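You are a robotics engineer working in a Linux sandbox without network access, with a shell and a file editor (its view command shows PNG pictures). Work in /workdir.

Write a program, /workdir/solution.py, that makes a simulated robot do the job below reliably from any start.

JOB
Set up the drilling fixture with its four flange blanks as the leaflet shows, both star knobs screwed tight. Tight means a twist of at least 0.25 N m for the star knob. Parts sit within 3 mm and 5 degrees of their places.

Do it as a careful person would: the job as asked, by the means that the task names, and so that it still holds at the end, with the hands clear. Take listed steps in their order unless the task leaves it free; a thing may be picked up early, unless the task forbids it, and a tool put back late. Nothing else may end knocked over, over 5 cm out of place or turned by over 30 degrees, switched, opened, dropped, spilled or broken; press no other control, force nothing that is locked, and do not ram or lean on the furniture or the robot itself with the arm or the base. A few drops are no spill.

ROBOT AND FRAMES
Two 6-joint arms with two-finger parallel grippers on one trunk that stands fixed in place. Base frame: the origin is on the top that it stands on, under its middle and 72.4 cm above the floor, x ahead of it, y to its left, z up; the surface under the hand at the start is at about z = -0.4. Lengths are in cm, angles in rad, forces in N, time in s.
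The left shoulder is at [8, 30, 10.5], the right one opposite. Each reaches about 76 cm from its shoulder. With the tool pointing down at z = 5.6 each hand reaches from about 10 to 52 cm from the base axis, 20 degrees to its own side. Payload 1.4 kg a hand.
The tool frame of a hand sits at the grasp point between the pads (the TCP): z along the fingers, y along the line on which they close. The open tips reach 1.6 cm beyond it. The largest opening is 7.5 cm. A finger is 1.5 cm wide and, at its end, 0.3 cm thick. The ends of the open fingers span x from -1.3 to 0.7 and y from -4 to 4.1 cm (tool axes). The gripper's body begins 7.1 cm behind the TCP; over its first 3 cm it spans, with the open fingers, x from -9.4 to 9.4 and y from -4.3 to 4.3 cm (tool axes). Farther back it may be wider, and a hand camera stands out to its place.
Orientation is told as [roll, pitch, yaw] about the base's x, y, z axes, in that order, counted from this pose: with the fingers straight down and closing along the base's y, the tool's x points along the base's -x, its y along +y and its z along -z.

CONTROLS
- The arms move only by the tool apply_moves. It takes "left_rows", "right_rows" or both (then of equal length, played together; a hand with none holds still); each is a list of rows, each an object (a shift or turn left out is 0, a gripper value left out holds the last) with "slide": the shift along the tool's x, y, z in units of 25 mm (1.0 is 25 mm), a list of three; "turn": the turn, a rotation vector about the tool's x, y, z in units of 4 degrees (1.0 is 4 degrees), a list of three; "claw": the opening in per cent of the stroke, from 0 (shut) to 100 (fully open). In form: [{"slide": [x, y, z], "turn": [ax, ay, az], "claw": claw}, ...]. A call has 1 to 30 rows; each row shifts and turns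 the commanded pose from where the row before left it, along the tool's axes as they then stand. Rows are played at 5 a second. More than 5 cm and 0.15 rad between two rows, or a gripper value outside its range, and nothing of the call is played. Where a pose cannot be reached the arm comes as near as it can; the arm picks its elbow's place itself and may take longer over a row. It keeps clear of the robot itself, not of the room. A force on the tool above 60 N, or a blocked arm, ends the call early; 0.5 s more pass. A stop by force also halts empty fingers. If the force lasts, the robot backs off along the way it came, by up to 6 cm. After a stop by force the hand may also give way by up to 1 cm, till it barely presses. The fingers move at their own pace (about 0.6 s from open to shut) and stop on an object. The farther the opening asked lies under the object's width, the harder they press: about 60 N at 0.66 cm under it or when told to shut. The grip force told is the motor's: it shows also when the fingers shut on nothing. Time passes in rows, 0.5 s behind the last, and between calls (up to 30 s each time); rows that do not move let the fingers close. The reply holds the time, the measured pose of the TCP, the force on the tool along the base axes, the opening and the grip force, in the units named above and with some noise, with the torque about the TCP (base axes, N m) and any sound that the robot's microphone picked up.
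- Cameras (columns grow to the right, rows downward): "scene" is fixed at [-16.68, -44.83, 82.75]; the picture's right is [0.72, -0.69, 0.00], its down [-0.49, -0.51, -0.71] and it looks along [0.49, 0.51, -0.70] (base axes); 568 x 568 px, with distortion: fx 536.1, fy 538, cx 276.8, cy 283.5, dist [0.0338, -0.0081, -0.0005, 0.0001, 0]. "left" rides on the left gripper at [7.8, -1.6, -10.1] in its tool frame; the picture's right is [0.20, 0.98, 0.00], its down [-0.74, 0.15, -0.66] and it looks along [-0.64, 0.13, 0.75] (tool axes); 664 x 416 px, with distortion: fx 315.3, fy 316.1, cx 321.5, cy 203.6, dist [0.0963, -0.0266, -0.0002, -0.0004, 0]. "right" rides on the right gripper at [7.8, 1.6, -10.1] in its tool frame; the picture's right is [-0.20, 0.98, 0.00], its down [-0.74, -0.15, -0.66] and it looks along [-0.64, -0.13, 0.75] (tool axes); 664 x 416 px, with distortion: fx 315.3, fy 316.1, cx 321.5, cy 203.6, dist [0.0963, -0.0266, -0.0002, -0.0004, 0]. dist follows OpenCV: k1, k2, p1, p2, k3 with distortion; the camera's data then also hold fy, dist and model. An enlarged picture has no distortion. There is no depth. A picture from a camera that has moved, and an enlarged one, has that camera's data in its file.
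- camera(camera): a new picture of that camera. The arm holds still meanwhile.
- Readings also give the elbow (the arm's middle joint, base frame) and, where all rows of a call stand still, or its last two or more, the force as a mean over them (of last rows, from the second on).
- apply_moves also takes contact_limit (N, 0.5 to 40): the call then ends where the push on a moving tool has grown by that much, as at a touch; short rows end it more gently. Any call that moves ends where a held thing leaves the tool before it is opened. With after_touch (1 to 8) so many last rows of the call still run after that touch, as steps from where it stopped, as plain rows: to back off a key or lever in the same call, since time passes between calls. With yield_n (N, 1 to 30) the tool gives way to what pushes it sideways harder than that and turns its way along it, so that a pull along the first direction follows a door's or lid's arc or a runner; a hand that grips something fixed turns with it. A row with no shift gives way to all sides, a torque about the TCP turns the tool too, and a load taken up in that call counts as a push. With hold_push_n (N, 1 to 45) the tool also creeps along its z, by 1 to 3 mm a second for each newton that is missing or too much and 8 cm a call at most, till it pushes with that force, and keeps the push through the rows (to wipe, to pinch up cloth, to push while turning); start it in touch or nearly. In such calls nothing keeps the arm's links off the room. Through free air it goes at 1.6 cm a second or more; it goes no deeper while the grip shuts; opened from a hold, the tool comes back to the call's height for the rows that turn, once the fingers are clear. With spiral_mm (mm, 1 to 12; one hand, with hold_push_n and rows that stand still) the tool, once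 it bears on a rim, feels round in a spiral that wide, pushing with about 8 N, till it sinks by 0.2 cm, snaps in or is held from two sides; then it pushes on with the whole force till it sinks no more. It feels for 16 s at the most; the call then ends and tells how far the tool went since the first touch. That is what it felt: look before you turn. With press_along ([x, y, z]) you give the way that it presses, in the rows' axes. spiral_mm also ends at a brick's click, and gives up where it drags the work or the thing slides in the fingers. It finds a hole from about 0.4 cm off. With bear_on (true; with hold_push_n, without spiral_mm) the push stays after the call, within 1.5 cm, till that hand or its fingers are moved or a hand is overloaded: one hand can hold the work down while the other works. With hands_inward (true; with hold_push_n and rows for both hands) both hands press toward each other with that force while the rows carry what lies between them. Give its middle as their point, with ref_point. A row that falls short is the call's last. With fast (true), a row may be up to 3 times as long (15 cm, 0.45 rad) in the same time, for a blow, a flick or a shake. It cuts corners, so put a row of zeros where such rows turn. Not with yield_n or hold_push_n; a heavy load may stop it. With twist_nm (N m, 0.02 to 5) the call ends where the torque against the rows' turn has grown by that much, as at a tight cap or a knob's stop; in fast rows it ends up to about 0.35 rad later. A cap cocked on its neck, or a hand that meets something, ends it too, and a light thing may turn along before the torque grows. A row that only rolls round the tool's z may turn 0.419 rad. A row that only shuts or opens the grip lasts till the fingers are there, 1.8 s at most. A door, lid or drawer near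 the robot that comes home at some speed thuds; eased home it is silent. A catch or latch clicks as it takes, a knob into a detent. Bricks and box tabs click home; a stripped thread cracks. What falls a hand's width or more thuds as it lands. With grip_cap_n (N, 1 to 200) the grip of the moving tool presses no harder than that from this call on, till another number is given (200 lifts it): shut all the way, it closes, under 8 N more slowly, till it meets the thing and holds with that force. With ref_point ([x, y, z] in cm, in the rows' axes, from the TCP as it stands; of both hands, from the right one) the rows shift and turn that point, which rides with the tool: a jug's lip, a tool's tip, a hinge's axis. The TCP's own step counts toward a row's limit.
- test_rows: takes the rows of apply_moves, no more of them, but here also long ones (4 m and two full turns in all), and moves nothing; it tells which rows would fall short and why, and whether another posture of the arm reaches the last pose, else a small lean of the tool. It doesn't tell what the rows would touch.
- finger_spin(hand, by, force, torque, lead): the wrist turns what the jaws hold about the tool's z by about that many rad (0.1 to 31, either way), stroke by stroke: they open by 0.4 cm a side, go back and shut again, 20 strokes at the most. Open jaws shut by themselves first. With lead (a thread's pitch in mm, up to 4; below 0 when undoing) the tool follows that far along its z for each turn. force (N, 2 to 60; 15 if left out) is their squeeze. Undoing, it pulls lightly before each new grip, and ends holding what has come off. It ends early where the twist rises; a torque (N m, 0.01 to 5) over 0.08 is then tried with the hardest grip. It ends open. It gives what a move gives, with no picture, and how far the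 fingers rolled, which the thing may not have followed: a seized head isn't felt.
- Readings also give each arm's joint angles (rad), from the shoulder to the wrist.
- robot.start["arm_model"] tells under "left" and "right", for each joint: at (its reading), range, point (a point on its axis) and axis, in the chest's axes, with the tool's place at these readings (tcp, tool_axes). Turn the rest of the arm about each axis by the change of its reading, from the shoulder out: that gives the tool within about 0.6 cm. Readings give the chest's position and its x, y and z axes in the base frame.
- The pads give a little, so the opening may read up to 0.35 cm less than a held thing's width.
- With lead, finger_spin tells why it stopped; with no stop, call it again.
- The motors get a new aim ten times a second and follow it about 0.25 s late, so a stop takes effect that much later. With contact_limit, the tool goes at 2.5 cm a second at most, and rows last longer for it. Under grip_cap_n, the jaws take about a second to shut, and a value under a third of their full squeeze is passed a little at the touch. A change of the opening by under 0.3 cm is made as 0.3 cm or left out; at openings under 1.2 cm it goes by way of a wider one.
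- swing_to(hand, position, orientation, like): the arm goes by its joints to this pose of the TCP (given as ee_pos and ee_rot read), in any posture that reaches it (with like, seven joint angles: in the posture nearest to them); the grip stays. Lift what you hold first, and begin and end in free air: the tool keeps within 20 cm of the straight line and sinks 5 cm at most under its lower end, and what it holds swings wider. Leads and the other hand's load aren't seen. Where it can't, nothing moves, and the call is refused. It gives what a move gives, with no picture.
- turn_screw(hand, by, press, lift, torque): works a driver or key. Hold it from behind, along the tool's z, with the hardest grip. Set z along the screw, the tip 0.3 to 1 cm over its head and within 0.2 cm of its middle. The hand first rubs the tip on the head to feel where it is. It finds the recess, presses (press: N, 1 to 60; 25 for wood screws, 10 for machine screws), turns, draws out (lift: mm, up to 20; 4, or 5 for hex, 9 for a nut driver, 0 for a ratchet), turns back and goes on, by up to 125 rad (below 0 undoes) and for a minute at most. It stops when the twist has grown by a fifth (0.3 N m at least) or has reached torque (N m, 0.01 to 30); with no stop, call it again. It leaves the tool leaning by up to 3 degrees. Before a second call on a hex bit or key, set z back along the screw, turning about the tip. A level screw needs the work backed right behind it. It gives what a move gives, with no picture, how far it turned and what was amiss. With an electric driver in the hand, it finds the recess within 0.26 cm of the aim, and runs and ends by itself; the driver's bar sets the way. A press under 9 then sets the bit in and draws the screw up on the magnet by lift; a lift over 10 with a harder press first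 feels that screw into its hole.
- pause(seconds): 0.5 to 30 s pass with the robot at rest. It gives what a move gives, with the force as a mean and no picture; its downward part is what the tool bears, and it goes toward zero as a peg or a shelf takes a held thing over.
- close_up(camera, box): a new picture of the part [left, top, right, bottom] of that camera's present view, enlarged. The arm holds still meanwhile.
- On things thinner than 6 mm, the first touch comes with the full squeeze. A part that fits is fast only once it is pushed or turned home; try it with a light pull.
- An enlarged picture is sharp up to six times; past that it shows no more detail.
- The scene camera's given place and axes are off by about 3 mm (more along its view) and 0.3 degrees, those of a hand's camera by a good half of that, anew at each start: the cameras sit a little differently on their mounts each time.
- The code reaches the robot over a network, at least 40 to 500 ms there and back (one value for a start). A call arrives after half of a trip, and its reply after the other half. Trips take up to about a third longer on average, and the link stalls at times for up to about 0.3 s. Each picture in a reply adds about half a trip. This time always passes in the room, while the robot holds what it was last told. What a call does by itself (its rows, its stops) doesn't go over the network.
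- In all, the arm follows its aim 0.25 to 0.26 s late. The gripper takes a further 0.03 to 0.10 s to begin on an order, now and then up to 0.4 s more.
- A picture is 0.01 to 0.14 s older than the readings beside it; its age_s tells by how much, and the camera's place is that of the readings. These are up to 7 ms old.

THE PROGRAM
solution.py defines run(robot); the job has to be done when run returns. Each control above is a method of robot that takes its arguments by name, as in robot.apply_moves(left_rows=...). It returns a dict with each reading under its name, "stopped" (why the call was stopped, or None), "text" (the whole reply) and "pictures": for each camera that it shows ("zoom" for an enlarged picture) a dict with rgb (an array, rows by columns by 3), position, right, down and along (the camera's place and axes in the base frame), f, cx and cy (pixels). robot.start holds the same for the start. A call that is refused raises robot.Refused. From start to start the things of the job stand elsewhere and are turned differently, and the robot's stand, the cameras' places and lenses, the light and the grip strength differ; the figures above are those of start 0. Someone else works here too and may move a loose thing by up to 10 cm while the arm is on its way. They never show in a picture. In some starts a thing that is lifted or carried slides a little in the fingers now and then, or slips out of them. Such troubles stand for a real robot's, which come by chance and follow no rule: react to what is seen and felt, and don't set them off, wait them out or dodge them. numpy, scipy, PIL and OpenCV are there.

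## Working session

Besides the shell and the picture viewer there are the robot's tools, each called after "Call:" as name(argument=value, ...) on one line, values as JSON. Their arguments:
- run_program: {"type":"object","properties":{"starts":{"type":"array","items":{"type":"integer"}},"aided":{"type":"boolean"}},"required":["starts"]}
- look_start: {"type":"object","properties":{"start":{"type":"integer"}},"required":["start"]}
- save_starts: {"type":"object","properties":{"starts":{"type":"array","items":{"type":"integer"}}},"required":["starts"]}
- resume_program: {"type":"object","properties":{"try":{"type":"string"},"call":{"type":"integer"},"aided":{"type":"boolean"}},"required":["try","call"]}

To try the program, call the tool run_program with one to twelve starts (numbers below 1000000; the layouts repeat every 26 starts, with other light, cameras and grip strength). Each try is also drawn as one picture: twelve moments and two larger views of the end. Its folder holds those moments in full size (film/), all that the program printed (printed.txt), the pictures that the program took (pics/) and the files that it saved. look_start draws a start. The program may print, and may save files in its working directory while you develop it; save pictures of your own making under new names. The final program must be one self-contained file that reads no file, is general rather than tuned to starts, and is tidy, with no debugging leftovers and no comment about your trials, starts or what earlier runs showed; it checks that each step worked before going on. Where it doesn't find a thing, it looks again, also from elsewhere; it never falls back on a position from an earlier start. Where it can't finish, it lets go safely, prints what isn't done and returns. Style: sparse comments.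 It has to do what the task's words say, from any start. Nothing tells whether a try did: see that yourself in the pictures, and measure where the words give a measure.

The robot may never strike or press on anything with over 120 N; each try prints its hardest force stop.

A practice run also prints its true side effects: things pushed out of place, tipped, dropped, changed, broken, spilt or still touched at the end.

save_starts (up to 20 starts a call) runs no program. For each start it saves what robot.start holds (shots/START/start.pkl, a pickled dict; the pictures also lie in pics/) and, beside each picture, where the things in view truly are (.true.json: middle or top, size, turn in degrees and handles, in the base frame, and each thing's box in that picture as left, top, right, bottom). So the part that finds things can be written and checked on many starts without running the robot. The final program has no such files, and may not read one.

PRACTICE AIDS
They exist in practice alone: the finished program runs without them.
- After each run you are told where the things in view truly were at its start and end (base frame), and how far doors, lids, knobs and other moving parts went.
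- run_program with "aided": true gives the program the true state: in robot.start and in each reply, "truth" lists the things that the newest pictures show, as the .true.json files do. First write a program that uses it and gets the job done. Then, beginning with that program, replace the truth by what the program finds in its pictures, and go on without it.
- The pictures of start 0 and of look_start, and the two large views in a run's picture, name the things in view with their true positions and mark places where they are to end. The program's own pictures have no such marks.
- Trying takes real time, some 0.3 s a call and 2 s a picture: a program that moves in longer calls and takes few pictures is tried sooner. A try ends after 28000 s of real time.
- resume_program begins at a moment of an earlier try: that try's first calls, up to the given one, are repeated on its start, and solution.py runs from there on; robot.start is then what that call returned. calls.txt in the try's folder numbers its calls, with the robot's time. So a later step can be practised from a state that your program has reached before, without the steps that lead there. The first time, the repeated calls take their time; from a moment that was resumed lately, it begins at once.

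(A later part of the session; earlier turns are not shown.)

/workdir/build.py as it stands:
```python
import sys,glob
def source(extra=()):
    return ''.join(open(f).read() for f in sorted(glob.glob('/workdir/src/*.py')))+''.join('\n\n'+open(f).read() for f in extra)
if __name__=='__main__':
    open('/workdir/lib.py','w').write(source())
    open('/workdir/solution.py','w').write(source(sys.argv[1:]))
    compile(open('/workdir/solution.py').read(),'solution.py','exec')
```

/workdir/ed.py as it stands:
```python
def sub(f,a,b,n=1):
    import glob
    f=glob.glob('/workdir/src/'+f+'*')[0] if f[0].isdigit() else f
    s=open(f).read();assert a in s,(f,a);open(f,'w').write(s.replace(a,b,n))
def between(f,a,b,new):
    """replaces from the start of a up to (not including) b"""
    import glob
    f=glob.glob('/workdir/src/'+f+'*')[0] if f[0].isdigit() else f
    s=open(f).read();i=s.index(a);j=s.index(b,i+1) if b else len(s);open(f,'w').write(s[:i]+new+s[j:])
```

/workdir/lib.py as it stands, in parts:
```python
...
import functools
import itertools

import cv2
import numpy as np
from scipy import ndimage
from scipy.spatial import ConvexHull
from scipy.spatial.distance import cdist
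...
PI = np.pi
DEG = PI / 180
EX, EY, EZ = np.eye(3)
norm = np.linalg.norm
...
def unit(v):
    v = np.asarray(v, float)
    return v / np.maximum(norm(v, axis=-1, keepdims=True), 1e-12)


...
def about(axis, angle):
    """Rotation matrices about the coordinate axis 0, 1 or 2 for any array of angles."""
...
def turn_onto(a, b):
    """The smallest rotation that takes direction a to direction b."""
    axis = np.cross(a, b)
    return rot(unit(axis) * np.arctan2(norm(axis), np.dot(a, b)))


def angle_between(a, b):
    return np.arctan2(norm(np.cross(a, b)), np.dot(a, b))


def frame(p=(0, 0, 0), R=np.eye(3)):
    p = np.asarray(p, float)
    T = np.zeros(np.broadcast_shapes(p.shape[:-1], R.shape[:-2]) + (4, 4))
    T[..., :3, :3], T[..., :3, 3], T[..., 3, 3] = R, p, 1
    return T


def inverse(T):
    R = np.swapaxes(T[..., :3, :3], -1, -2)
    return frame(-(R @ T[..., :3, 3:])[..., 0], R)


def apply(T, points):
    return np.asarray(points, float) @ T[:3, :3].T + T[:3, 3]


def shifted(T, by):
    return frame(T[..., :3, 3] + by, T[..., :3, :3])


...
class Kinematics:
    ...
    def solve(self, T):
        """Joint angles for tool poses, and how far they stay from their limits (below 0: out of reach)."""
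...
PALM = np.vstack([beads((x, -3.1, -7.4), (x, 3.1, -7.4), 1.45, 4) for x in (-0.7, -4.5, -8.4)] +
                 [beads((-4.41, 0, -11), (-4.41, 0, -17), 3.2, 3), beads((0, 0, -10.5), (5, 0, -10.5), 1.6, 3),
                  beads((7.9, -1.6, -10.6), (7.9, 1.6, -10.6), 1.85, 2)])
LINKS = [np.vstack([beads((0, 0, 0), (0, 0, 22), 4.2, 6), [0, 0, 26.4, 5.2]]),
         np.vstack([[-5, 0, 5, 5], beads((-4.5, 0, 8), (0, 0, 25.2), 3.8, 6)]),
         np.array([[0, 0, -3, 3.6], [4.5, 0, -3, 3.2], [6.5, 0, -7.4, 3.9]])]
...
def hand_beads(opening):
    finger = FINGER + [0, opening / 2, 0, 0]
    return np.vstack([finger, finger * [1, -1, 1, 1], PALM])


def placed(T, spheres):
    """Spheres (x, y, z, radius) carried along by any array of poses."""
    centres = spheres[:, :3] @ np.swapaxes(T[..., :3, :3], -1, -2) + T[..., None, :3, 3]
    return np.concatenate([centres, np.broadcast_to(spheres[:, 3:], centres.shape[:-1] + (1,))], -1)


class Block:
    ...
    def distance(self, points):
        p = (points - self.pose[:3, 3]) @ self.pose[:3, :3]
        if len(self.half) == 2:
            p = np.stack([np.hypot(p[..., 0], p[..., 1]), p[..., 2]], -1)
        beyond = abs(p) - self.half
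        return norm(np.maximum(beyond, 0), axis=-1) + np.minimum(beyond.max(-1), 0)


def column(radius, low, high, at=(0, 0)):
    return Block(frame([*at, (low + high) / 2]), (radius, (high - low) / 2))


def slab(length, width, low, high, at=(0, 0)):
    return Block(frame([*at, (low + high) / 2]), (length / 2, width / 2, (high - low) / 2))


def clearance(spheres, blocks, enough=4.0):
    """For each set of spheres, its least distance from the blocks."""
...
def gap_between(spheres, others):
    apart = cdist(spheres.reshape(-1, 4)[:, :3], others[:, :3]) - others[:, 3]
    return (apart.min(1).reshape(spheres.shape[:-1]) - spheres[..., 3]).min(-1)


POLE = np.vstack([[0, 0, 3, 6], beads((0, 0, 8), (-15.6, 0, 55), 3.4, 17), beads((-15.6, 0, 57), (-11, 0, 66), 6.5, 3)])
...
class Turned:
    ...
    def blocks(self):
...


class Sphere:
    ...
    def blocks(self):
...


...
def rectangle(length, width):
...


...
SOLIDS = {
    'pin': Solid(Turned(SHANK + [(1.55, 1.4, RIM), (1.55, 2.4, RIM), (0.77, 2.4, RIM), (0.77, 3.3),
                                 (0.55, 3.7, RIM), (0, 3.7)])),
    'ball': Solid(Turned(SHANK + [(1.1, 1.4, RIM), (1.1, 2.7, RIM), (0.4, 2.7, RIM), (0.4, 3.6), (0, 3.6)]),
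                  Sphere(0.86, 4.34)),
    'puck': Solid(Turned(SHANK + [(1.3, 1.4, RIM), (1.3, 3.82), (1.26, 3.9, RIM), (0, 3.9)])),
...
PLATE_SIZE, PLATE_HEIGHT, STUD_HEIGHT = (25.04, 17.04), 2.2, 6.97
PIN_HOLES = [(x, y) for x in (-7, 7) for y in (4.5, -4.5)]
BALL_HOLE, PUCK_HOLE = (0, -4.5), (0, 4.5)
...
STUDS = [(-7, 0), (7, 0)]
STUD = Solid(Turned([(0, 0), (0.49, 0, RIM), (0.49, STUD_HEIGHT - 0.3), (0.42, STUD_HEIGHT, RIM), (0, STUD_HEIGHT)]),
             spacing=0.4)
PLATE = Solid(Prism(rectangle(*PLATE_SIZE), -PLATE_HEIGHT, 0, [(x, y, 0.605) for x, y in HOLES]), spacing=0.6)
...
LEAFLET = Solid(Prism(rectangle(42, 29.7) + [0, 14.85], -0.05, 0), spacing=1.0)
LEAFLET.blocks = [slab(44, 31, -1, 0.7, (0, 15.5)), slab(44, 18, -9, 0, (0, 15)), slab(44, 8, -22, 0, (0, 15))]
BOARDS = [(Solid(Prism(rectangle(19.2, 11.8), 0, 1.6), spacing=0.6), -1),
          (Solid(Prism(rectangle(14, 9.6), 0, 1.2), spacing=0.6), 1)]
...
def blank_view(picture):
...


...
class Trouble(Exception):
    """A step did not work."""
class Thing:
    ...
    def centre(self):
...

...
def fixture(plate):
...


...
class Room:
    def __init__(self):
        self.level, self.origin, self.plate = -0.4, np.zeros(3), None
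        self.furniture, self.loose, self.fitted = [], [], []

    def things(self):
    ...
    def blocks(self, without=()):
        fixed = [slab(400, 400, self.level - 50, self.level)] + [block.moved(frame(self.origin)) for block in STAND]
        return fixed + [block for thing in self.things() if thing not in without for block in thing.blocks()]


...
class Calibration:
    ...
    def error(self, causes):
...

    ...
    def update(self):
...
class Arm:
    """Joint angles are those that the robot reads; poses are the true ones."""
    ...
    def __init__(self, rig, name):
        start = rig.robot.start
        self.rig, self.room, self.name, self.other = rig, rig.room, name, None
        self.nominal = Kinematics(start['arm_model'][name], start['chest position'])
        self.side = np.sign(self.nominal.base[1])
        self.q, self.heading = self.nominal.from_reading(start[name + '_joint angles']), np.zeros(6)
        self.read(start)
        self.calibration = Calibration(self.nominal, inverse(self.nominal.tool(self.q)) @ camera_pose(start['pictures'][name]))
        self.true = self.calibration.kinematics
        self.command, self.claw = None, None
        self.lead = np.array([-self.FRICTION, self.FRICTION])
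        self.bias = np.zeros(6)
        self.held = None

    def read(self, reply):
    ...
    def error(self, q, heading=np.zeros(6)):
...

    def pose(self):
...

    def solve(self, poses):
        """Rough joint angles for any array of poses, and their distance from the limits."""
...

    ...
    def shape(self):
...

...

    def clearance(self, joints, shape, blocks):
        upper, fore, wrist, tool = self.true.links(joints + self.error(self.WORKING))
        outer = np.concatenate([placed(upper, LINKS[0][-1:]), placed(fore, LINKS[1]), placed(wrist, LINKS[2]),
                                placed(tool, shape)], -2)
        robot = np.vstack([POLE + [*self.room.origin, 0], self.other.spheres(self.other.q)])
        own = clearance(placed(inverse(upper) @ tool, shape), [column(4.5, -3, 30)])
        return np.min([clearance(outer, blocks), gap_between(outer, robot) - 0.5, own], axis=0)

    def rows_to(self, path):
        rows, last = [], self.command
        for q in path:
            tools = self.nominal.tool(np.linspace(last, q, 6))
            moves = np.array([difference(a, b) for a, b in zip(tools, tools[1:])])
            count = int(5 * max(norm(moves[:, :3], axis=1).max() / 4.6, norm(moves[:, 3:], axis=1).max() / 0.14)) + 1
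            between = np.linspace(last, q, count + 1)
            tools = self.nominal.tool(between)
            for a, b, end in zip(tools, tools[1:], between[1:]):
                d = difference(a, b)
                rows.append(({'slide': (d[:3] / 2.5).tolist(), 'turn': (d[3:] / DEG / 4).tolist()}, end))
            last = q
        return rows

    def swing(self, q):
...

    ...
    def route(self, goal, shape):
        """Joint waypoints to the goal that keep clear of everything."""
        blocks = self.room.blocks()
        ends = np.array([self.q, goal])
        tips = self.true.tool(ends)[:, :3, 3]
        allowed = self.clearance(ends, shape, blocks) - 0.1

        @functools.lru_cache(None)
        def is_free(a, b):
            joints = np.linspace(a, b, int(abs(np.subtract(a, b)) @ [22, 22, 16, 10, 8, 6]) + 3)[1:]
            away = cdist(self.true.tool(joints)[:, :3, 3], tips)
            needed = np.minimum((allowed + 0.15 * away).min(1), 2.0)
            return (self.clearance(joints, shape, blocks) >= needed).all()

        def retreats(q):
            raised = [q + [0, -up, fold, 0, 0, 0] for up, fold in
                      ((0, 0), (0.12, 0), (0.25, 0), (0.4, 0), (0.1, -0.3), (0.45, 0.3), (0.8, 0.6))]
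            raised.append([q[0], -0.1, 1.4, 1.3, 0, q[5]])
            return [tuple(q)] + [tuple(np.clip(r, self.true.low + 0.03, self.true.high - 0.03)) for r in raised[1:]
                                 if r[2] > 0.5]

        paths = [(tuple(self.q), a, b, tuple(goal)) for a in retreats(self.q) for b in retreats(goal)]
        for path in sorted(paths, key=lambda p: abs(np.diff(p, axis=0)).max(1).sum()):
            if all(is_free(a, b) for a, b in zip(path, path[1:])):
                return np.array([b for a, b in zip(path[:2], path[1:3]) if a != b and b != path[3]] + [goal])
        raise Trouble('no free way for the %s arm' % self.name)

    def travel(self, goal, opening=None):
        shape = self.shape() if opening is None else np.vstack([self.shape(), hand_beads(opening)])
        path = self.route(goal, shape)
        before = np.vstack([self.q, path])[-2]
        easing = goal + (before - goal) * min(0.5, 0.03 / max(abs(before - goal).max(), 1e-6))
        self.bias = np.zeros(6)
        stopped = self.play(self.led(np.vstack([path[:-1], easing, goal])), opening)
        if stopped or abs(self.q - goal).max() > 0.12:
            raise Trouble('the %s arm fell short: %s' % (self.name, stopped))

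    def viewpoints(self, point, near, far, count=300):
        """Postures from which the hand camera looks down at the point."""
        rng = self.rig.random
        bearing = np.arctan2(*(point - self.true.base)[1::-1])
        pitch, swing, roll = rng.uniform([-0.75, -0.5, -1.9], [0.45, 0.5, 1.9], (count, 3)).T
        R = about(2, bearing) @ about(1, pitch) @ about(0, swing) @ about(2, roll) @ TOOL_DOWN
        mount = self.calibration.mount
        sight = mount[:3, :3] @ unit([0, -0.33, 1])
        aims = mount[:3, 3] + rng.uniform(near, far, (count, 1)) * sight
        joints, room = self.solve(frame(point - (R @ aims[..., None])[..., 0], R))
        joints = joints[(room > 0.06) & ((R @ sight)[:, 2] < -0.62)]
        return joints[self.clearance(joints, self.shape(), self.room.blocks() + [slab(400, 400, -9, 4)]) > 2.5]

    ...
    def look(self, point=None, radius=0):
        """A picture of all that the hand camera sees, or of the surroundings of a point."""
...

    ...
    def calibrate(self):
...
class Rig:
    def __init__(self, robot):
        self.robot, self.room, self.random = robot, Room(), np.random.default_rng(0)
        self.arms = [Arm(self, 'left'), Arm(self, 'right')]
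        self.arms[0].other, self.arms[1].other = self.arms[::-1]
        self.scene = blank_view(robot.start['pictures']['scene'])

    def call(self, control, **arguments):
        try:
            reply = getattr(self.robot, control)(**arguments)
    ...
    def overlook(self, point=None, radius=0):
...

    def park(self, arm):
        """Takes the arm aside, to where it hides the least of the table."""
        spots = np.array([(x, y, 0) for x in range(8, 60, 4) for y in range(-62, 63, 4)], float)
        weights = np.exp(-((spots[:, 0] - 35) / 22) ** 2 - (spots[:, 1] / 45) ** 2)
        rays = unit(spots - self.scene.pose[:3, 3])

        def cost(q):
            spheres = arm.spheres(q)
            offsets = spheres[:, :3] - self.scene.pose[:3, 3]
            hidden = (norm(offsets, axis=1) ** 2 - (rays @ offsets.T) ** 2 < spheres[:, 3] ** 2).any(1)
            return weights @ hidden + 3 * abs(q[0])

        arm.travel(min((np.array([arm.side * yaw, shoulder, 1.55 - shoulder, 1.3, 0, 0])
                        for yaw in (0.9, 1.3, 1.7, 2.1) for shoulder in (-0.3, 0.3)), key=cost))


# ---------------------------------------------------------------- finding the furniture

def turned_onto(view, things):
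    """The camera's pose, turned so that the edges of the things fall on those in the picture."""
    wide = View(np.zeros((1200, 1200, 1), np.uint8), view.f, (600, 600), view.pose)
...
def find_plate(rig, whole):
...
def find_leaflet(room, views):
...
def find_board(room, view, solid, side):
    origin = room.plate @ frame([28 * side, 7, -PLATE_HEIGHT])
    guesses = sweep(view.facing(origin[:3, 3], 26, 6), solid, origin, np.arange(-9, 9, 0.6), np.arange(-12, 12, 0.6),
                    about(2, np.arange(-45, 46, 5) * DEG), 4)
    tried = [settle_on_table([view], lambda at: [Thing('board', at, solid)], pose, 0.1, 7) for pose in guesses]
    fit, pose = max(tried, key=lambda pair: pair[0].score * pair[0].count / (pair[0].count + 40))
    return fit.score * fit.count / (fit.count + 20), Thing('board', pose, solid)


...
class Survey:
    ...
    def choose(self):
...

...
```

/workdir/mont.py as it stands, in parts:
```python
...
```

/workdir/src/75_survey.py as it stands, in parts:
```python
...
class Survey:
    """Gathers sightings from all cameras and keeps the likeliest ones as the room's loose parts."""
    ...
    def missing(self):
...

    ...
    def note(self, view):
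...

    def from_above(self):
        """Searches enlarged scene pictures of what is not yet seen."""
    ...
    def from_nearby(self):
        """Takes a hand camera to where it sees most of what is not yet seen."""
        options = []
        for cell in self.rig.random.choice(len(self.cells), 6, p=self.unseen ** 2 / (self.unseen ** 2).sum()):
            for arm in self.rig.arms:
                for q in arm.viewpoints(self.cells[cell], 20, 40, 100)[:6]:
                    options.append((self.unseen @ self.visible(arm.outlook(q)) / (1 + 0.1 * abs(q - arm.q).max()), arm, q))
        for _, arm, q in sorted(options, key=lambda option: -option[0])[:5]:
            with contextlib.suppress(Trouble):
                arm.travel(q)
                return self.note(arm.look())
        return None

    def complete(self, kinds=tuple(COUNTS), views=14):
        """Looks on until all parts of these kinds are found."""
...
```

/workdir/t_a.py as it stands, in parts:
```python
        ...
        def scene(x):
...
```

View /tmp/a.png

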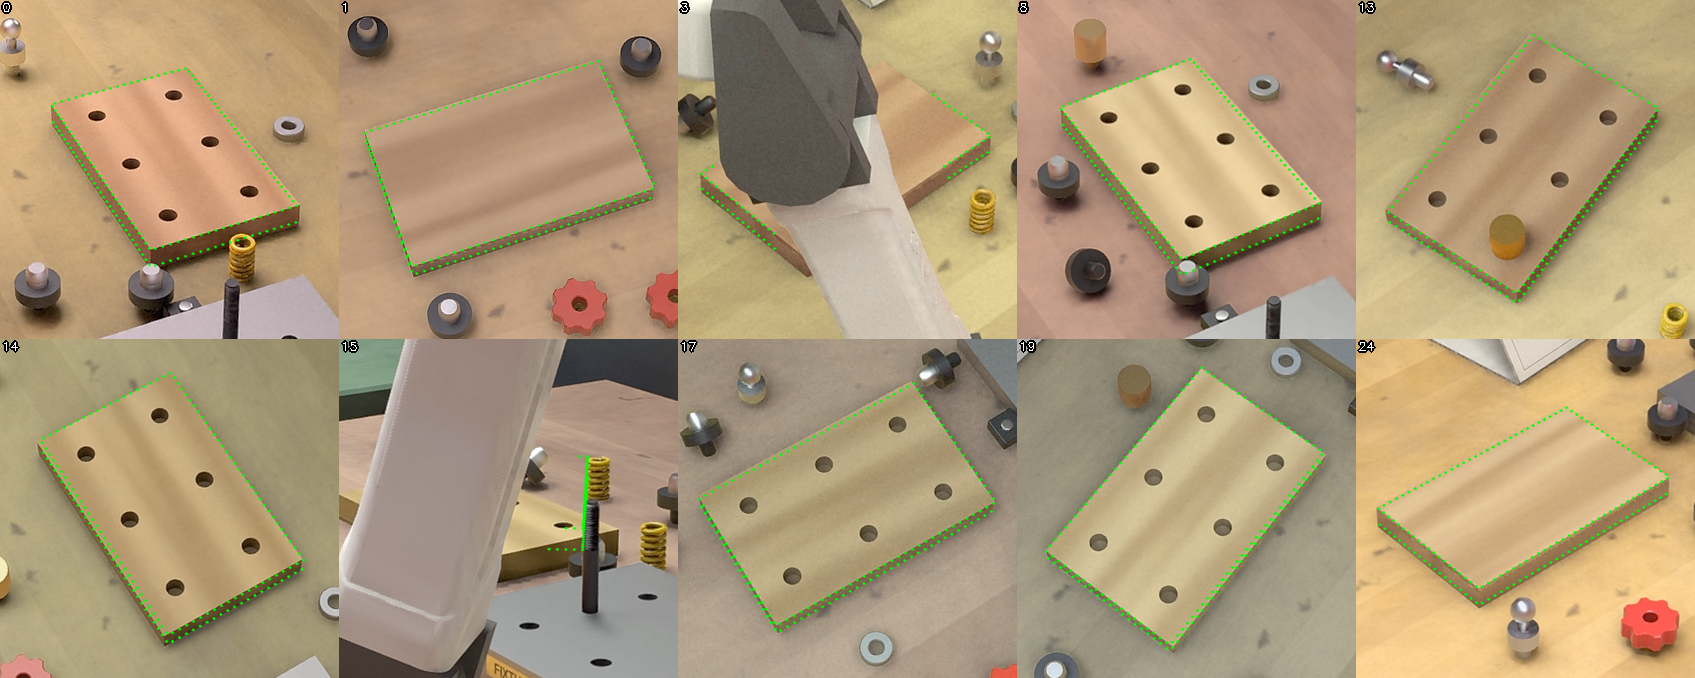

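```bash
cd /workdir && cat > /tmp/p.py <<'E'
import sys;sys.path.insert(0,'/workdir')
from ed import *
sub('35',"rectangle(19.2, 11.8), 0, 1.6","rectangle(19.05, 12), 0, 1.98")
between('65',"    fit, pose = max(tried, key=lambda pair: pair[0].score * pair[0].count / (pair[0].count + 40))",None,"""    fit, pose = max(tried, key=lambda pair: pair[0].weakest * pair[0].count / (pair[0].count + 40))
    return fit.weakest * fit.count / (fit.count + 20), Thing('board', pose, solid)
""")
sub('50',"        self.furniture, self.loose, self.fitted = [], [], []","        self.furniture, self.loose, self.fitted = [], [], []\n        self.unknown_height = 6.5")
sub('50',"self.level - 50, self.level)]","self.level - 50, self.level + self.unknown_height)]")
sub('60',"self.room.blocks() + [slab(400, 400, -9, 4)]) > 2.5]","self.room.blocks() + [slab(400, 400, -9, 4.5)]) > 2]")
sub('60',"""    def travel(self, goal, opening=None):
""","""    def travel(self, goal, opening=None):
        self.parked = False
""")
sub('60',"        self.held = None\n","        self.held, self.parked = None, False\n")
sub('60',"""key=cost))
""","""key=cost))
        arm.parked = True

    def use(self, arm):
        if not arm.other.parked:
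            self.park(arm.other)
""")
sub('60',"    def clearance(self, joints, shape, blocks):","    def clearance(self, joints, shape, blocks, other=None):")
sub('60',"self.other.spheres(self.other.q)])\n        own","self.other.spheres(self.other.rest if other is None else other)])\n        own")
sub('60',"allowed = self.clearance(ends, shape, blocks) - 0.1","allowed = self.clearance(ends, shape, blocks, self.other.q) - 0.1")
sub('60',"(self.clearance(joints, shape, blocks) >= needed)","(self.clearance(joints, shape, blocks, self.other.q) >= needed)")
between('60',"    def park(self, arm):",None,'''    def use(self, arm):
        if not arm.other.parked:
            arm.other.park()
''')
sub('60',"    def viewpoints(self",'''    def resting_postures(self):
        """Postures out of the way, those that hide the least of the table first."""
        spots = np.array([(x, y, 0) for x in range(8, 60, 4) for y in range(-62, 63, 4)], float)
        weights = np.exp(-((spots[:, 0] - 35) / 22) ** 2 - (spots[:, 1] / 45) ** 2)
        eye = self.rig.scene.pose[:3, 3]

        def cost(q):
            spheres = self.spheres(q)
            offsets = spheres[:, :3] - eye
            hidden = (norm(offsets, axis=1) ** 2 - (unit(spots - eye) @ offsets.T) ** 2 < spheres[:, 3] ** 2).any(1)
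            return weights @ hidden + 3 * abs(q[0])

        return sorted((np.array([self.side * yaw, shoulder, 1.55 - shoulder, 1.3, 0, 0])
                       for yaw in (0.9, 1.3, 1.7, 2.1) for shoulder in (-0.3, 0.3)), key=cost)

    def park(self):
        self.travel(self.rest)
        self.parked = True

    def viewpoints(self''')
sub('60',"        self.held, self.parked = None, False\n","        self.held, self.parked = None, False\n        self.rest = self.resting_postures()[0]\n")
sub('60',"""        self.arms = [Arm(self, 'left'), Arm(self, 'right')]
        self.arms[0].other, self.arms[1].other = self.arms[::-1]
        self.scene = blank_view(robot.start['pictures']['scene'])
""","""        self.scene = blank_view(robot.start['pictures']['scene'])
        self.arms = [Arm(self, 'left'), Arm(self, 'right')]
        self.arms[0].other, self.arms[1].other = self.arms[::-1]
""")
sub('75',"                arm.travel(q)\n","                self.rig.use(arm)\n                arm.travel(q)\n")
open('/workdir/src/75_survey.py','a').write('''

def find_fixture(rig):
    for choice in (0, 2, 5, 7):
        for arm in rig.arms:
            arm.rest = arm.resting_postures()[choice]
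            arm.park()
        whole = rig.overlook()
        plate = find_plate(rig, whole)
        if plate is not None:
            return plate, whole
    raise Trouble('the fixture plate is not in sight')


def look_round(rig):
    """Finds the furniture, calibrates both arms on the plate and takes stock of the parts."""
    room = rig.room
    for arm in rig.arms:
        arm.swing(arm.q - [0, 0.1, 0, 0, 0, 0])
    room.plate, whole = find_fixture(rig)
    room.level = room.plate[2, 3] - PLATE_HEIGHT
    fixed = room.furniture = fixture(room.plate) + [find_leaflet(room, [whole])]
    places = [apply(room.plate, (28 * side, 7, -1)) for _, side in BOARDS]
    boards = [find_board(room, rig.overlook(place, 22), *board) for place, board in zip(places, BOARDS)]
    views = []
    for arm in sorted(rig.arms, key=lambda a: -norm(a.true.base - room.plate[:3, 3])):
        views += arm.calibrate()
        for k, place in enumerate(places):
            for q in arm.viewpoints(place, 30, 45)[:2]:
                if boards[k][0] < 0.5:
                    with contextlib.suppress(Trouble):
                        arm.travel(q)
                        boards[k] = max(boards[k], find_board(room, arm.look(), *BOARDS[k]), key=lambda pair: pair[0])
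        arm.park()
    room.origin = np.mean([arm.calibration.values[:3] for arm in rig.arms], axis=0)
    room.furniture = fixed + [board for score, board in boards if score > 0.25]
    survey = Survey(rig)
    survey.from_above()
    for view in views:
        if survey.missing():
            survey.note(view)
    survey.complete()
    room.unknown_height = 0
    return survey
''')
E
python /tmp/p.py
cat > exp/e6.py <<'E'
import pickle, time, os, traceback
KIND={'locating pin':'pin','flange blank':'flange','tooling ball':'ball','brass setting puck':'puck','lift spring':'spring','bridge clamp':'clamp','thick washer':'washer','star knob':'knob'}
def dump_state(rig,survey):
    room=rig.room;th=lambda t:{k:v for k,v in vars(t).items() if k!='solid'}
    return dict(start={k:v for k,v in rig.robot.start.items()},level=room.level,origin=room.origin,plate=room.plate,furn=[(t.kind,t.pose,[b[0] for b in BOARDS].index(t.solid) if t.kind=='board' else None) for t in room.furniture],
      fitted=[th(t) for t in room.fitted],sightings=[th(t) for t in survey.sightings],unseen=survey.unseen,
      arms=[dict(cal={k:v for k,v in vars(a.calibration).items() if k not in('nominal','kinematics')},held=a.held and th(a.held),**{k:getattr(a,k) for k in('q','heading','command','lead','bias','rest','parked','opening')}) for a in rig.arms])
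def run(robot):
    cv2.setNumThreads(1);t0=time.time();c0=time.process_time()
    rig=Rig(robot);room=rig.room;truth={};call=rig.call;n=[0,0]
    def spy(c,**k):
        r=call(c,**k);n[0]+=c=='close_up'
        for t in r.get('truth',[]): truth[(t['name'],tuple(np.round(np.array(t['centre'])/1.5)))]=t
        return r
    rig.call=spy;near=Survey.from_nearby
    def fn(s): n[1]+=1;return near(s)
    Survey.from_nearby=fn
    try:
        s=look_round(rig)
        pickle.dump(dict(truth=truth,**dump_state(rig,s)),open('state.pkl','wb'))
        T=[t for t in truth.values() if t['name'] in KIND];odd=[]
        for f in room.loose:
            c=[t for t in T if KIND[t['name']]==f.kind]
            t=min(c,key=lambda t:norm(f.centre()-t['centre'])) if c else None
            d=norm(f.centre()-t['centre']) if t else 99;tilt=angle_between(f.pose[:3,2],EZ)/DEG
            if f.kind=='knob' and d>4 and f.weight>.3: continue
            if d>1.3 or abs(tilt-t['tilt'])>12 or f.weight<.2: odd.append('%s d%.1f T%.0f/%s w%.2f'%(f.kind,d,tilt,t and t['tilt'],f.weight))
        print('missing',s.missing(),'boards',len(room.furniture)-4,'pics,near',n,odd)
    except Exception: print(traceback.format_exc()[-500:])
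    print('real',round(time.time()-t0),'cpu',round(time.process_time()-c0))
E
python build.py exp/e6.py
```

```text
(no output)
```

Call:
run_program(starts=[0,3,15,24], aided=true)

```text
start 0: the program ran to its end; ended at 96 s after 41 calls; force stops 0; side effects: none; picture: runs/012_start0/film.png
truly, at the start (base frame, cm): locating pin middle [50.4, 10.5, 1.4], turned 160.0 degrees; flange blank middle [11.5, -0.6, 0.7], turned 161.0 degrees; locating pin middle [30.3, 31.0, 1.4], turned -128.0 degrees; flange blank middle [28.1, -28.5, 0.7], turned 54.0 degrees; locating pin middle [36.5, 26.2, 1.4], turned -31.0 degrees; flange blank middle [14.0, 18.2, 0.7], turned 75.0 degrees; locating pin middle [14.1, 35.1, 1.4], turned 143.0 degrees; flange blank middle [25.5, -12.8, 0.7], turned -48.0 degrees; tooling ball middle [44.4, 55.7, 2.2], turned 151.0 degrees; brass setting puck middle [46.8, -4.1, 1.5], turned -139.0 degrees; lift spring middle [43.8, 25.1, 1.1], turned -43.0 degrees; bridge clamp middle [45.1, -29.0, 0.5], turned 86.0 degrees; thick washer middle [57.3, 35.8, 0.0], turned -159.0 degrees; lift spring middle [27.1, 38.0, 1.1], turned 179.0 degrees; bridge clamp middle [7.8, -10.9, 0.5], turned 112.0 degrees; thick washer middle [19.0, 24.2, 0.0], turned 125.0 degrees
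truly, at the end (base frame, cm): locating pin middle [50.4, 10.5, 1.4], turned 160.0 degrees; flange blank middle [11.5, -0.6, 0.7], turned 161.0 degrees; locating pin middle [30.3, 31.0, 1.4], turned -128.0 degrees; flange blank middle [28.1, -28.5, 0.7], turned 54.0 degrees; locating pin middle [36.5, 26.2, 1.4], turned -31.0 degrees; flange blank middle [14.0, 18.2, 0.7], turned 75.0 degrees; locating pin middle [14.1, 35.1, 1.4], turned 143.0 degrees; flange blank middle [25.5, -12.8, 0.7], turned -48.0 degrees; tooling ball middle [44.4, 55.7, 2.2], turned 151.0 degrees; brass setting puck middle [46.8, -4.1, 1.5], turned -139.0 degrees; lift spring middle [43.8, 25.1, 1.1], turned -43.0 degrees; bridge clamp middle [45.1, -29.0, 0.5], turned 86.0 degrees; thick washer middle [57.3, 35.8, 0.0], turned -159.0 degrees; lift spring middle [27.1, 38.0, 1.1], turned 179.0 degrees; bridge clamp middle [7.8, -10.9, 0.5], turned 112.0 degrees; thick washer middle [19.0, 24.2, 0.0], turned 125.0 degrees
missing [] boards 2 pics,near [21, 0] ['flange d0.7 T1/0 w0.19', 'clamp d0.6 T2/0 w0.17']
real 113 cpu 23

start 3: the program ran to its end; ended at 129 s after 50 calls; force stops 0; side effects: none; picture: runs/012_start3/film.png
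truly, at the start (base frame, cm): locating pin middle [5.4, 13.5, 1.5], turned -35.0 degrees; flange blank middle [26.9, -47.3, 0.8], turned -8.0 degrees; flange blank middle [42.4, -55.3, 0.8], turned 156.0 degrees; locating pin middle [28.2, 8.4, 1.5], turned -77.0 degrees; flange blank middle [38.9, -44.6, 0.8], turned 6.0 degrees; locating pin middle [48.0, 26.2, 1.3], turned 66.0 degrees; flange blank middle [14.3, -24.1, 0.8], turned 118.0 degrees; tooling ball middle [40.0, 3.8, 2.3], turned -37.0 degrees; brass setting puck middle [23.2, -23.6, 1.0], turned -82.0 degrees; lift spring middle [27.1, 13.8, 1.3], turned 151.0 degrees; bridge clamp middle [55.9, -42.8, 1.2], turned 33.0 degrees; thick washer middle [35.2, 3.5, 0.1], turned 171.0 degrees; lift spring middle [16.9, -11.5, 1.3], turned 51.0 degrees; bridge clamp middle [49.4, -21.6, 0.6], turned 86.0 degrees; thick washer middle [25.0, 24.8, 0.1], turned 127.0 degrees; star knob middle [48.5, 19.3, 0.9], turned -38.0 degrees
truly, at the end (base frame, cm): locating pin middle [5.4, 13.5, 1.5], turned -35.0 degrees; flange blank middle [26.9, -47.3, 0.8], turned -8.0 degrees; locating pin middle [16.2, 24.5, 1.5], turned 120.0 degrees; flange blank middle [42.4, -55.3, 0.8], turned 156.0 degrees; locating pin middle [28.2, 8.4, 1.5], turned -77.0 degrees; flange blank middle [38.9, -44.6, 0.8], turned 6.0 degrees; locating pin middle [48.0, 26.2, 1.3], turned 66.0 degrees; flange blank middle [14.3, -24.1, 0.8], turned 118.0 degrees; brass setting puck middle [23.2, -23.6, 1.0], turned -82.0 degrees; lift spring middle [27.1, 13.8, 1.3], turned 151.0 degrees; bridge clamp middle [55.9, -42.8, 1.2], turned 33.0 degrees; lift spring middle [16.9, -11.5, 1.3], turned 51.0 degrees; bridge clamp middle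 [49.4, -21.6, 0.6], turned 86.0 degrees; thick washer middle [25.0, 24.8, 0.1], turned 127.0 degrees; star knob middle [48.5, 19.3, 0.9], turned -38.0 degrees; star knob middle [18.2, 9.5, 0.9], turned -52.0 degrees
missing [] boards 2 pics,near [31, 1] ['clamp d1.4 T1/0 w0.59']
real 183 cpu 60

start 15: the program ran to its end; ended at 98 s after 49 calls; force stops 0; side effects: none; picture: runs/012_start15/film.png
truly, at the start (base frame, cm): locating pin middle [54.7, 18.0, 1.3], turned -95.0 degrees; flange blank middle [51.8, -22.9, 0.9], turned 40.0 degrees; locating pin middle [42.0, -4.7, 1.6], turned 170.0 degrees; flange blank middle [16.9, -28.1, 0.9], turned -83.0 degrees; locating pin middle [57.3, 3.3, 1.6], turned 38.0 degrees; flange blank middle [27.4, -45.7, 0.9], turned 152.0 degrees; locating pin middle [15.1, 0.3, 1.6], turned 147.0 degrees; flange blank middle [20.8, -36.5, 0.9], turned 95.0 degrees; tooling ball middle [47.6, -14.0, 2.4], turned -107.0 degrees; brass setting puck middle [23.8, 15.1, 1.7], turned 168.0 degrees; lift spring middle [56.8, 11.8, 1.3], turned 25.0 degrees; bridge clamp middle [46.2, -37.5, 1.0], turned 54.0 degrees; lift spring middle [48.5, -3.5, 1.3], turned 169.0 degrees; bridge clamp middle [59.5, -50.1, 0.7], turned 75.0 degrees; thick washer middle [22.8, 5.5, 0.2], turned 152.0 degrees; star knob middle [29.2, 28.4, 1.0], turned 132.0 degrees
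truly, at the end (base frame, cm): locating pin middle [54.7, 18.0, 1.3], turned -95.0 degrees; flange blank middle [51.8, -22.9, 0.9], turned 40.0 degrees; locating pin middle [42.0, -4.7, 1.6], turned 170.0 degrees; flange blank middle [16.9, -28.1, 0.9], turned -83.0 degrees; locating pin middle [57.3, 3.3, 1.6], turned 38.0 degrees; flange blank middle [27.4, -45.7, 0.9], turned 152.0 degrees; locating pin middle [15.1, 0.3, 1.6], turned 147.0 degrees; flange blank middle [20.8, -36.5, 0.9], turned 95.0 degrees; tooling ball middle [47.6, -14.0, 2.4], turned -107.0 degrees; brass setting puck middle [23.8, 15.1, 1.7], turned 168.0 degrees; lift spring middle [56.8, 11.8, 1.3], turned 25.0 degrees; bridge clamp middle [46.2, -37.5, 1.0], turned 54.0 degrees; lift spring middle [48.5, -3.5, 1.3], turned 169.0 degrees; bridge clamp middle [59.5, -50.1, 0.7], turned 75.0 degrees; thick washer middle [22.8, 5.5, 0.2], turned 152.0 degrees; star knob middle [22.2, -1.9, 1.0], turned -51.0 degrees
missing [] boards 2 pics,near [30, 0] ['clamp d1.6 T1/0 w0.63', 'clamp d2.4 T5/4 w0.59', 'knob d1.3 T0/0 w0.59', 'flange d1.3 T1/0 w0.55', 'pin d0.8 T52/51 w0.16']
real 162 cpu 56

start 24: the program ran to its end; ended at 159 s after 55 calls; force stops 0; side effects: none; picture: runs/012_start24/film.png
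truly, at the start (base frame, cm): flange blank middle [16.2, 25.7, 0.3], turned -133.0 degrees; locating pin middle [47.7, 12.4, 1.0], turned 23.0 degrees; flange blank middle [19.8, 16.4, 0.3], turned -137.0 degrees; locating pin middle [46.2, 24.2, 1.0], turned 27.0 degrees; flange blank middle [7.9, 8.1, 0.3], turned -19.0 degrees; locating pin middle [49.4, 2.6, 1.0], turned -147.0 degrees; flange blank middle [0.8, -10.8, 0.3], turned -154.0 degrees; tooling ball middle [61.9, 35.6, 1.8], turned 177.0 degrees; brass setting puck middle [35.0, 25.8, 1.1], turned 105.0 degrees; lift spring middle [43.9, 43.3, 0.7], turned 143.0 degrees; bridge clamp middle [30.7, -9.0, 0.1], turned -159.0 degrees; thick washer middle [64.3, 42.8, -0.4], turned -131.0 degrees; lift spring middle [25.1, 21.4, 0.7], turned -134.0 degrees; bridge clamp middle [-8.6, 17.9, 0.1], turned -123.0 degrees; thick washer middle [60.2, 46.5, -0.4], turned -168.0 degrees; star knob middle [29.9, 38.8, 0.4], turned 179.0 degrees
truly, at the end (base frame, cm): locating pin middle [42.2, 1.5, 1.0], turned -89.0 degrees; flange blank middle [16.2, 25.7, 0.3], turned -133.0 degrees; locating pin middle [47.7, 12.4, 1.0], turned 23.0 degrees; flange blank middle [19.8, 16.4, 0.3], turned -137.0 degrees; locating pin middle [46.2, 24.2, 1.0], turned 27.0 degrees; flange blank middle [7.9, 8.1, 0.3], turned -19.0 degrees; locating pin middle [49.4, 2.6, 1.0], turned -147.0 degrees; flange blank middle [0.8, -10.8, 0.3], turned -154.0 degrees; tooling ball middle [61.9, 35.6, 1.8], turned 177.0 degrees; brass setting puck middle [35.0, 25.8, 1.1], turned 105.0 degrees; lift spring middle [43.9, 43.3, 0.7], turned 143.0 degrees; bridge clamp middle [30.7, -9.0, 0.1], turned -159.0 degrees; thick washer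 middle [64.3, 42.8, -0.4], turned -131.0 degrees; lift spring middle [25.1, 21.4, 0.7], turned -134.0 degrees; bridge clamp middle [-8.6, 17.9, 0.1], turned -123.0 degrees; thick washer middle [60.2, 46.5, -0.4], turned -168.0 degrees
missing [] boards 2 pics,near [31, 2] ['flange d1.5 T2/0 w0.75', 'flange d1.5 T2/0 w0.70', 'flange d1.7 T2/0 w0.67', 'clamp d1.7 T1/0 w0.63', 'pin d1.4 T1/0 w0.63', 'pin d1.4 T0/0 w0.61', 'puck d1.4 T1/0 w0.58', 'knob d1.5 T1/0 w0.57', 'flange d1.9 T1/0 w0.55', 'pin d1.4 T1/0 w0.53', 'pin d1.4 T1/0 w0.51', 'spring d1.5 T1/0 w0.51', 'clamp d2.0 T3/0 w0.34']
real 227 cpu 86
```

```bash
cd /workdir && cat > src/80_plan.py <<'E'


# ---------------------------------------------------------------- planning

# Width between the fingers, lowest height on the part that they may reach, greatest lean, price.
GRIPS = {'pin': [(3.1, 1.52, 140, 0), (1.54, 2.5, 45, 3)], 'ball': [(2.2, 1.6, 110, 0)], 'puck': [(2.6, 2.2, 140, 0)],
         'spring': [(1.8, 1.5, 110, 0)], 'flange': [(3.2, 1.15, 45, 0), (5.2, 0.15, 140, 3)],
         'clamp': [(2.6, 0.7, 45, 0)], 'washer': [(2.5, 0.1, 110, 0)], 'knob': [(3.85, 1.05, 140, 0)]}
TIP_CORNERS = np.array([(0.57, 0, 1.6), (-0.57, 0, 1.6)])
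NEVER = 1e4


def upright(pose):
    return frame(pose[:3, 3], turn_onto(pose[:3, 2], EZ) @ pose[:3, :3])


@functools.lru_cache(None)
def holds(kind):
    """The ways to hold a part: its poses in the tool's frame, the widths and the prices."""
    found = []
    for width, floor, most, price in GRIPS[kind]:
        for lean in np.arange(-135, 136, 7.5):
            if abs(lean) <= most:
                R = about(1, PI + lean * DEG)
                pad = np.array([0.2 * np.sin(lean * DEG) - 0.15, 0, 1.15])
                height = floor + max(0.4, ((pad - TIP_CORNERS) @ R[:, 2]).max())
                found.append((frame(pad - height * R[:, 2], R), width, price + min(abs(lean - 4) / 28, 1.8) ** 2))
    return tuple(np.array(column) for column in zip(*found))


def spins(kind, pose):
    """The poses that are as good as this one by the part's symmetry."""
    if kind == 'clamp':
        return pose @ frame(R=about(2, np.array([0, PI])))
    if kind == 'knob':
        return pose @ frame(R=about(2, np.arange(22.5, 360, 45) * DEG))
    level = unit(np.cross(EZ, pose[:3, 2]) + 1e-6 * np.cross(pose[:3, 2], EX))
    R = np.array([np.cross(level, pose[:3, 2]), level, pose[:3, 2]]).T
    return frame(pose[:3, 3], R @ about(2, np.arange(0, 360, 15) * DEG))


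class Site:
    """A pose in which a part lies or is to lie; the hand comes down on it from 'rise' above."""

    def __init__(self, kind, pose, rise, thing=None):
        self.kind, self.pose, self.rise, self.thing = kind, pose, rise, thing

    def centre(self):
        return apply(self.pose, SOLIDS[self.kind].middle)

    def poses(self):
        return spins(self.kind, self.pose)


def crowding(spheres, blocks):
    """For each set of spheres, a price for how near it comes to the blocks."""
    low, high = spheres[..., :3].min((0, 1)), spheres[..., :3].max((0, 1))
    price = np.zeros(len(spheres))
    for block in blocks:
        centre, extent = block.pose[:3, 3], abs(block.pose[:3, :3]) @ block.half[[0, -2, -1]]
        if (centre + extent + 4 > low).all() and (centre - extent - 4 < high).all():
            near = (abs(spheres[..., :3] - centre) < extent + spheres[..., 3:] + 1.2).all(-1)
            gaps = np.full(near.shape, 1.2)
            gaps[near] = block.distance(spheres[near][:, :3]) - spheres[near][:, 3]
            gap = np.minimum(gaps.min(1), 1.2)
            price += 1.5 * (1.2 - gap) ** 2 + 150 * np.maximum(-gap, 0) + NEVER * (gap < -0.4)
    return price


def wary_hand(opening):
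    """The hand with a margin that grows away from the fingertips."""
    spheres = hand_beads(opening)
    spheres[:, 3] += 0.045 * norm(spheres[:, [0, 2]] - [0, 1.6], axis=1)
    return spheres


def price_approach(arm, tools, widths, rise, blocks):
    """For each tool pose, the price of coming straight down onto it."""
    path = shifted(tools[:, None], np.array([0, 0.3, 0.6, 1])[:, None] * rise * EZ)
    joints, room = arm.solve(path)
    room = (room + [0, 0.005, 0.01, 0.02]).min(1)
    price = np.where(room > 0.05, (np.maximum(0.25 - room, 0) / 0.11) ** 2 + 0.15 * (joints[:, 0, 4:] ** 2).sum(1), NEVER)
    for width in set(widths):
        some = np.flatnonzero((price < NEVER) & (widths == width))
        if len(some):
            hand = placed(path[some], wary_hand(width + 1.0))
            price[some] += crowding(hand.reshape(len(some), -1, 4), blocks)
    some = np.flatnonzero(price < NEVER)
    if len(some):
        gap = arm.body_clearance(joints[some][:, [0, -1]], blocks).min(1)
        price[some] += np.maximum(2.5 - gap, 0) ** 2 + NEVER * (gap < 0.6)
    return price


def price_site(arm, site, hold_poses, widths):
    """For each way to hold the part, the least price of the site and the tool pose that has it."""
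    tools = site.poses()[None] @ inverse(hold_poses)[:, None]
    prices = np.full(tools.shape[:2], NEVER)
    sensible = (tools[..., 2, 2] < -0.35) & (abs(tools[..., 2, 1]) < 0.3)
    blocks = arm.room.blocks(without=[site.thing])
    prices[sensible] = price_approach(arm, tools[sensible], np.broadcast_to(widths[:, None], prices.shape)[sensible],
                                      site.rise, blocks) + 30 * tools[sensible][:, 2, 1] ** 2
    return prices.min(1), tools[np.arange(len(tools)), prices.argmin(1)]


class Planner:
    """Finds the cheapest ways to carry parts between sites in the room as it is now."""

    def __init__(self, rig):
        self.rig, self.room = rig, rig.room
        self.priced = functools.lru_cache(None)(lambda arm, site: price_site(arm, site, *holds(site.kind)[:2]))

    def carry(self, source, target, arms=None):
        options = []
        for arm in arms or self.rig.arms:
            poses, widths, prices = holds(source.kind)
            taking, tools = self.priced(arm, source)
            total = prices + taking + (self.priced(arm, target)[0] if taking.min() < NEVER else NEVER)
            k = total.argmin()
            options.append(SimpleNamespace(price=total[k], arm=arm, source=source, target=target,
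                                           hold=poses[k], width=widths[k], tool=tools[k]))
        return min(options, key=lambda move: move.price)
E
cat > /tmp/p.py <<'E'
import sys;sys.path.insert(0,'/workdir')
from ed import *
sub('10',"import itertools\n","import itertools\nfrom types import SimpleNamespace\n")
sub('10',"from scipy.spatial import ConvexHull","from scipy.optimize import linear_sum_assignment\nfrom scipy.spatial import ConvexHull")
between('60',"    def clearance(self, joints","    def rows_to",'''    def body_clearance(self, joints, blocks, shape=PALM, other=None):
        """How far the links stay from the blocks, and links and hand from the rest of the robot."""
        upper, fore, wrist, tool = self.true.links(joints + self.error(self.WORKING))
        links = np.concatenate([placed(upper, LINKS[0][-1:]), placed(fore, LINKS[1]), placed(wrist, LINKS[2])], -2)
        robot = np.vstack([POLE + [*self.room.origin, 0], self.other.spheres(self.other.rest if other is None else other)])
        own = clearance(placed(inverse(upper) @ tool, shape), [column(4.5, -3, 30)])
        outer = gap_between(np.concatenate([links, placed(tool, shape)], -2), robot) - 0.5
        return np.min([clearance(links, blocks), outer, own], axis=0)

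    def clearance(self, joints, shape, blocks, other=None):
        hand = placed(self.true.tool(joints + self.error(self.WORKING)), shape)
        return np.minimum(clearance(hand, blocks), self.body_clearance(joints, blocks, shape, other))

''')
open('/workdir/exp/state.py','w').write('''import pickle, time, os, traceback
KIND={'locating pin':'pin','flange blank':'flange','tooling ball':'ball','brass setting puck':'puck','lift spring':'spring','bridge clamp':'clamp','thick washer':'washer','star knob':'knob'}
def dump_state(rig,survey,full=True):
    room=rig.room;th=lambda t:{k:v for k,v in vars(t).items() if k not in('solid','seat')}
    return dict(start=dict(rig.robot.start) if full else None,level=room.level,origin=room.origin,plate=room.plate,furn=[(t.kind,t.pose,[b[0] for b in BOARDS].index(t.solid) if t.kind=='board' else None) for t in room.furniture],
      fitted=[th(t) for t in room.fitted],sightings=[th(t) for t in survey.sightings],unseen=survey.unseen,
      arms=[dict(cal={k:v for k,v in vars(a.calibration).items() if k not in('nominal','kinematics')},held=a.held and th(a.held),**{k:getattr(a,k) for k in('q','heading','command','lead','bias','rest','parked','opening')}) for a in rig.arms])
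def load_state(robot,S):
    robot.start=S['start'];rig=Rig(robot);room=rig.room
    def th(d):
        t=Thing(d['kind'],d['pose']);vars(t).update(d);return t
    room.level,room.origin,room.plate,room.unknown_height=S['level'],S['origin'],S['plate'],0
    room.furniture=[Thing(k,p,BOARDS[b][0] if k=='board' else dict(plate=PLATE,stud=STUD,leaflet=LEAFLET)[k]) for k,p,b in S['furn']]
    room.fitted=[th(d) for d in S['fitted']]
    for a,d in zip(rig.arms,S['arms']):
        d=dict(d);vars(a.calibration).update(d.pop('cal'));a.calibration.update();h=d.pop('held');a.held=h and th(h);vars(a).update(d)
    s=Survey(rig);s.sightings=[th(d) for d in S['sightings']];s.unseen=S['unseen'];s.choose()
    return rig,s
''')
open('/workdir/dev.py','a').write('''exec(open('/workdir/exp/state.py').read())
def offline(f): return load_state(SimpleNamespace(),pickle.load(open(f,'rb')))
''')
E
python /tmp/p.py; python build.py; cat > t_a.py <<'E'
from dev import *
SE=dict(pin=(PIN_HOLES,-1.4,1.4),ball=([BALL_HOLE],-1.4,1.4),puck=([PUCK_HOLE],-1.4,1.4),spring=(STUDS,0,7),flange=(PIN_HOLES,1,1.3),clamp=(STUDS,3.2,3.2),washer=(STUDS,5.1,1.9),knob=(STUDS,5.9,1.1))
for n in (0,3,15,24):
    rig,s=offline(f'runs/012_start{n}/state.pkl');room=rig.room;t0=time.time();print(n)
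    for k,(ats,z,d) in SE.items():
        P=Planner(rig);T=[Site(k,room.plate@frame([*a,z],about(2,PI/2)),d+1.5) for a in ats]
        S=[Site(k,upright(t.pose) if t.pose[2,2]>.95 else t.pose,4.5,t) for t in room.loose if t.kind==k]
        def f(m): return '%s%.0f/%.0f'%(m.arm.name[0],m.price,np.arctan2(-m.hold[0,2],-m.hold[2,2])/DEG) if m.price<NEVER else '-'
        print('  ',k,' | '.join(' '.join(f(P.carry(a,b)) for b in T) for a in S))
        room.fitted+=[Thing(k,t.pose) for t in T];room.loose=[t for t in room.loose if t.kind!=k]
    print(time.time()-t0)
E
python t_a.py
```

```text
0
   pin l2/7 l2/7 l2/7 l2/7 | l3/22 l2/22 l3/22 l2/22 | l2/15 l2/15 l2/15 l2/15 | l3/-15 l3/-15 l3/-15 l3/-15
   ball l2/15
   puck r1/22
   spring l1/15 l1/15 | l1/15 l1/15
   flange l0/7 l0/-0 l0/7 l0/-0 | l0/7 l0/-0 l0/7 l0/-0 | l0/15 l0/15 l0/15 l0/15 | r2/38 r1/30 r0/7 r0/7
   clamp - r7/45 | - r3/22
   washer l3/7 l3/15 | l3/22 l3/22
   knob l0/15 l0/15 | l0/7 l0/15
8.012682676315308
3
   pin r2/7 l2/7 r2/7 r2/22 | r5/38 r4/38 r5/38 r4/38 | r2/7 l2/7 r2/7 r2/22 | - - - -
   ball r2/15
   puck -
   spring r1/15 r1/15 | r1/15 r1/15
   flange l3/45 l2/45 l3/45 l2/45 | r0/7 r0/7 r0/7 r0/7 | r0/7 r0/7 r0/7 r0/7 | r0/7 r0/7 r0/7 r0/7
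   clamp r2/7 r2/7 | r2/22 r2/22
   washer l39/15 r40/30 | r3/7 r3/7
   knob l1/15 l3/38 | r0/7 r0/7
7.89716362953186
15
   pin r2/15 r3/15 r2/15 r3/15 | l5/38 l3/38 r6/45 r4/45 | r2/7 r2/7 r2/7 r2/7 | - - - -
   ball r2/15
   puck r1/15
   spring r1/22 r1/22 | l1/30 l4/52
   flange r0/15 r0/15 r0/15 r0/15 | r0/7 r0/7 r0/7 r0/7 | r1/-0 r0/-0 r0/-0 r0/-0 | r0/7 r0/7 r0/7 r0/7
   clamp - - | r2/15 r1/7
   washer r11/7 r11/7 | r4/7 r4/7
   knob r0/15 r0/7 | l1/30 r2/45
6.412239074707031
24
   pin r3/30 l2/22 r3/30 l2/22 | l2/7 l2/7 l2/7 l2/7 | l2/7 l2/7 l2/7 l2/7 | l2/7 l2/7 l2/7 l2/7
   ball l2/30
   puck l0/7
   spring l1/15 l1/15 | l1/15 l1/15
   flange l0/7 l0/7 l0/-0 l0/7 | r2/30 l2/-23 l2/-23 l2/-23 | l0/-0 l0/-0 l0/-0 l0/-0 | l1/-15 l1/-15 r1/-15 l1/-7
   clamp l2/15 l2/15 | l0/7 l0/7
   washer l4/30 l4/30 | l4/38 l4/38
   knob l0/15 l0/15 | l0/7 l0/7
9.571815967559814
```

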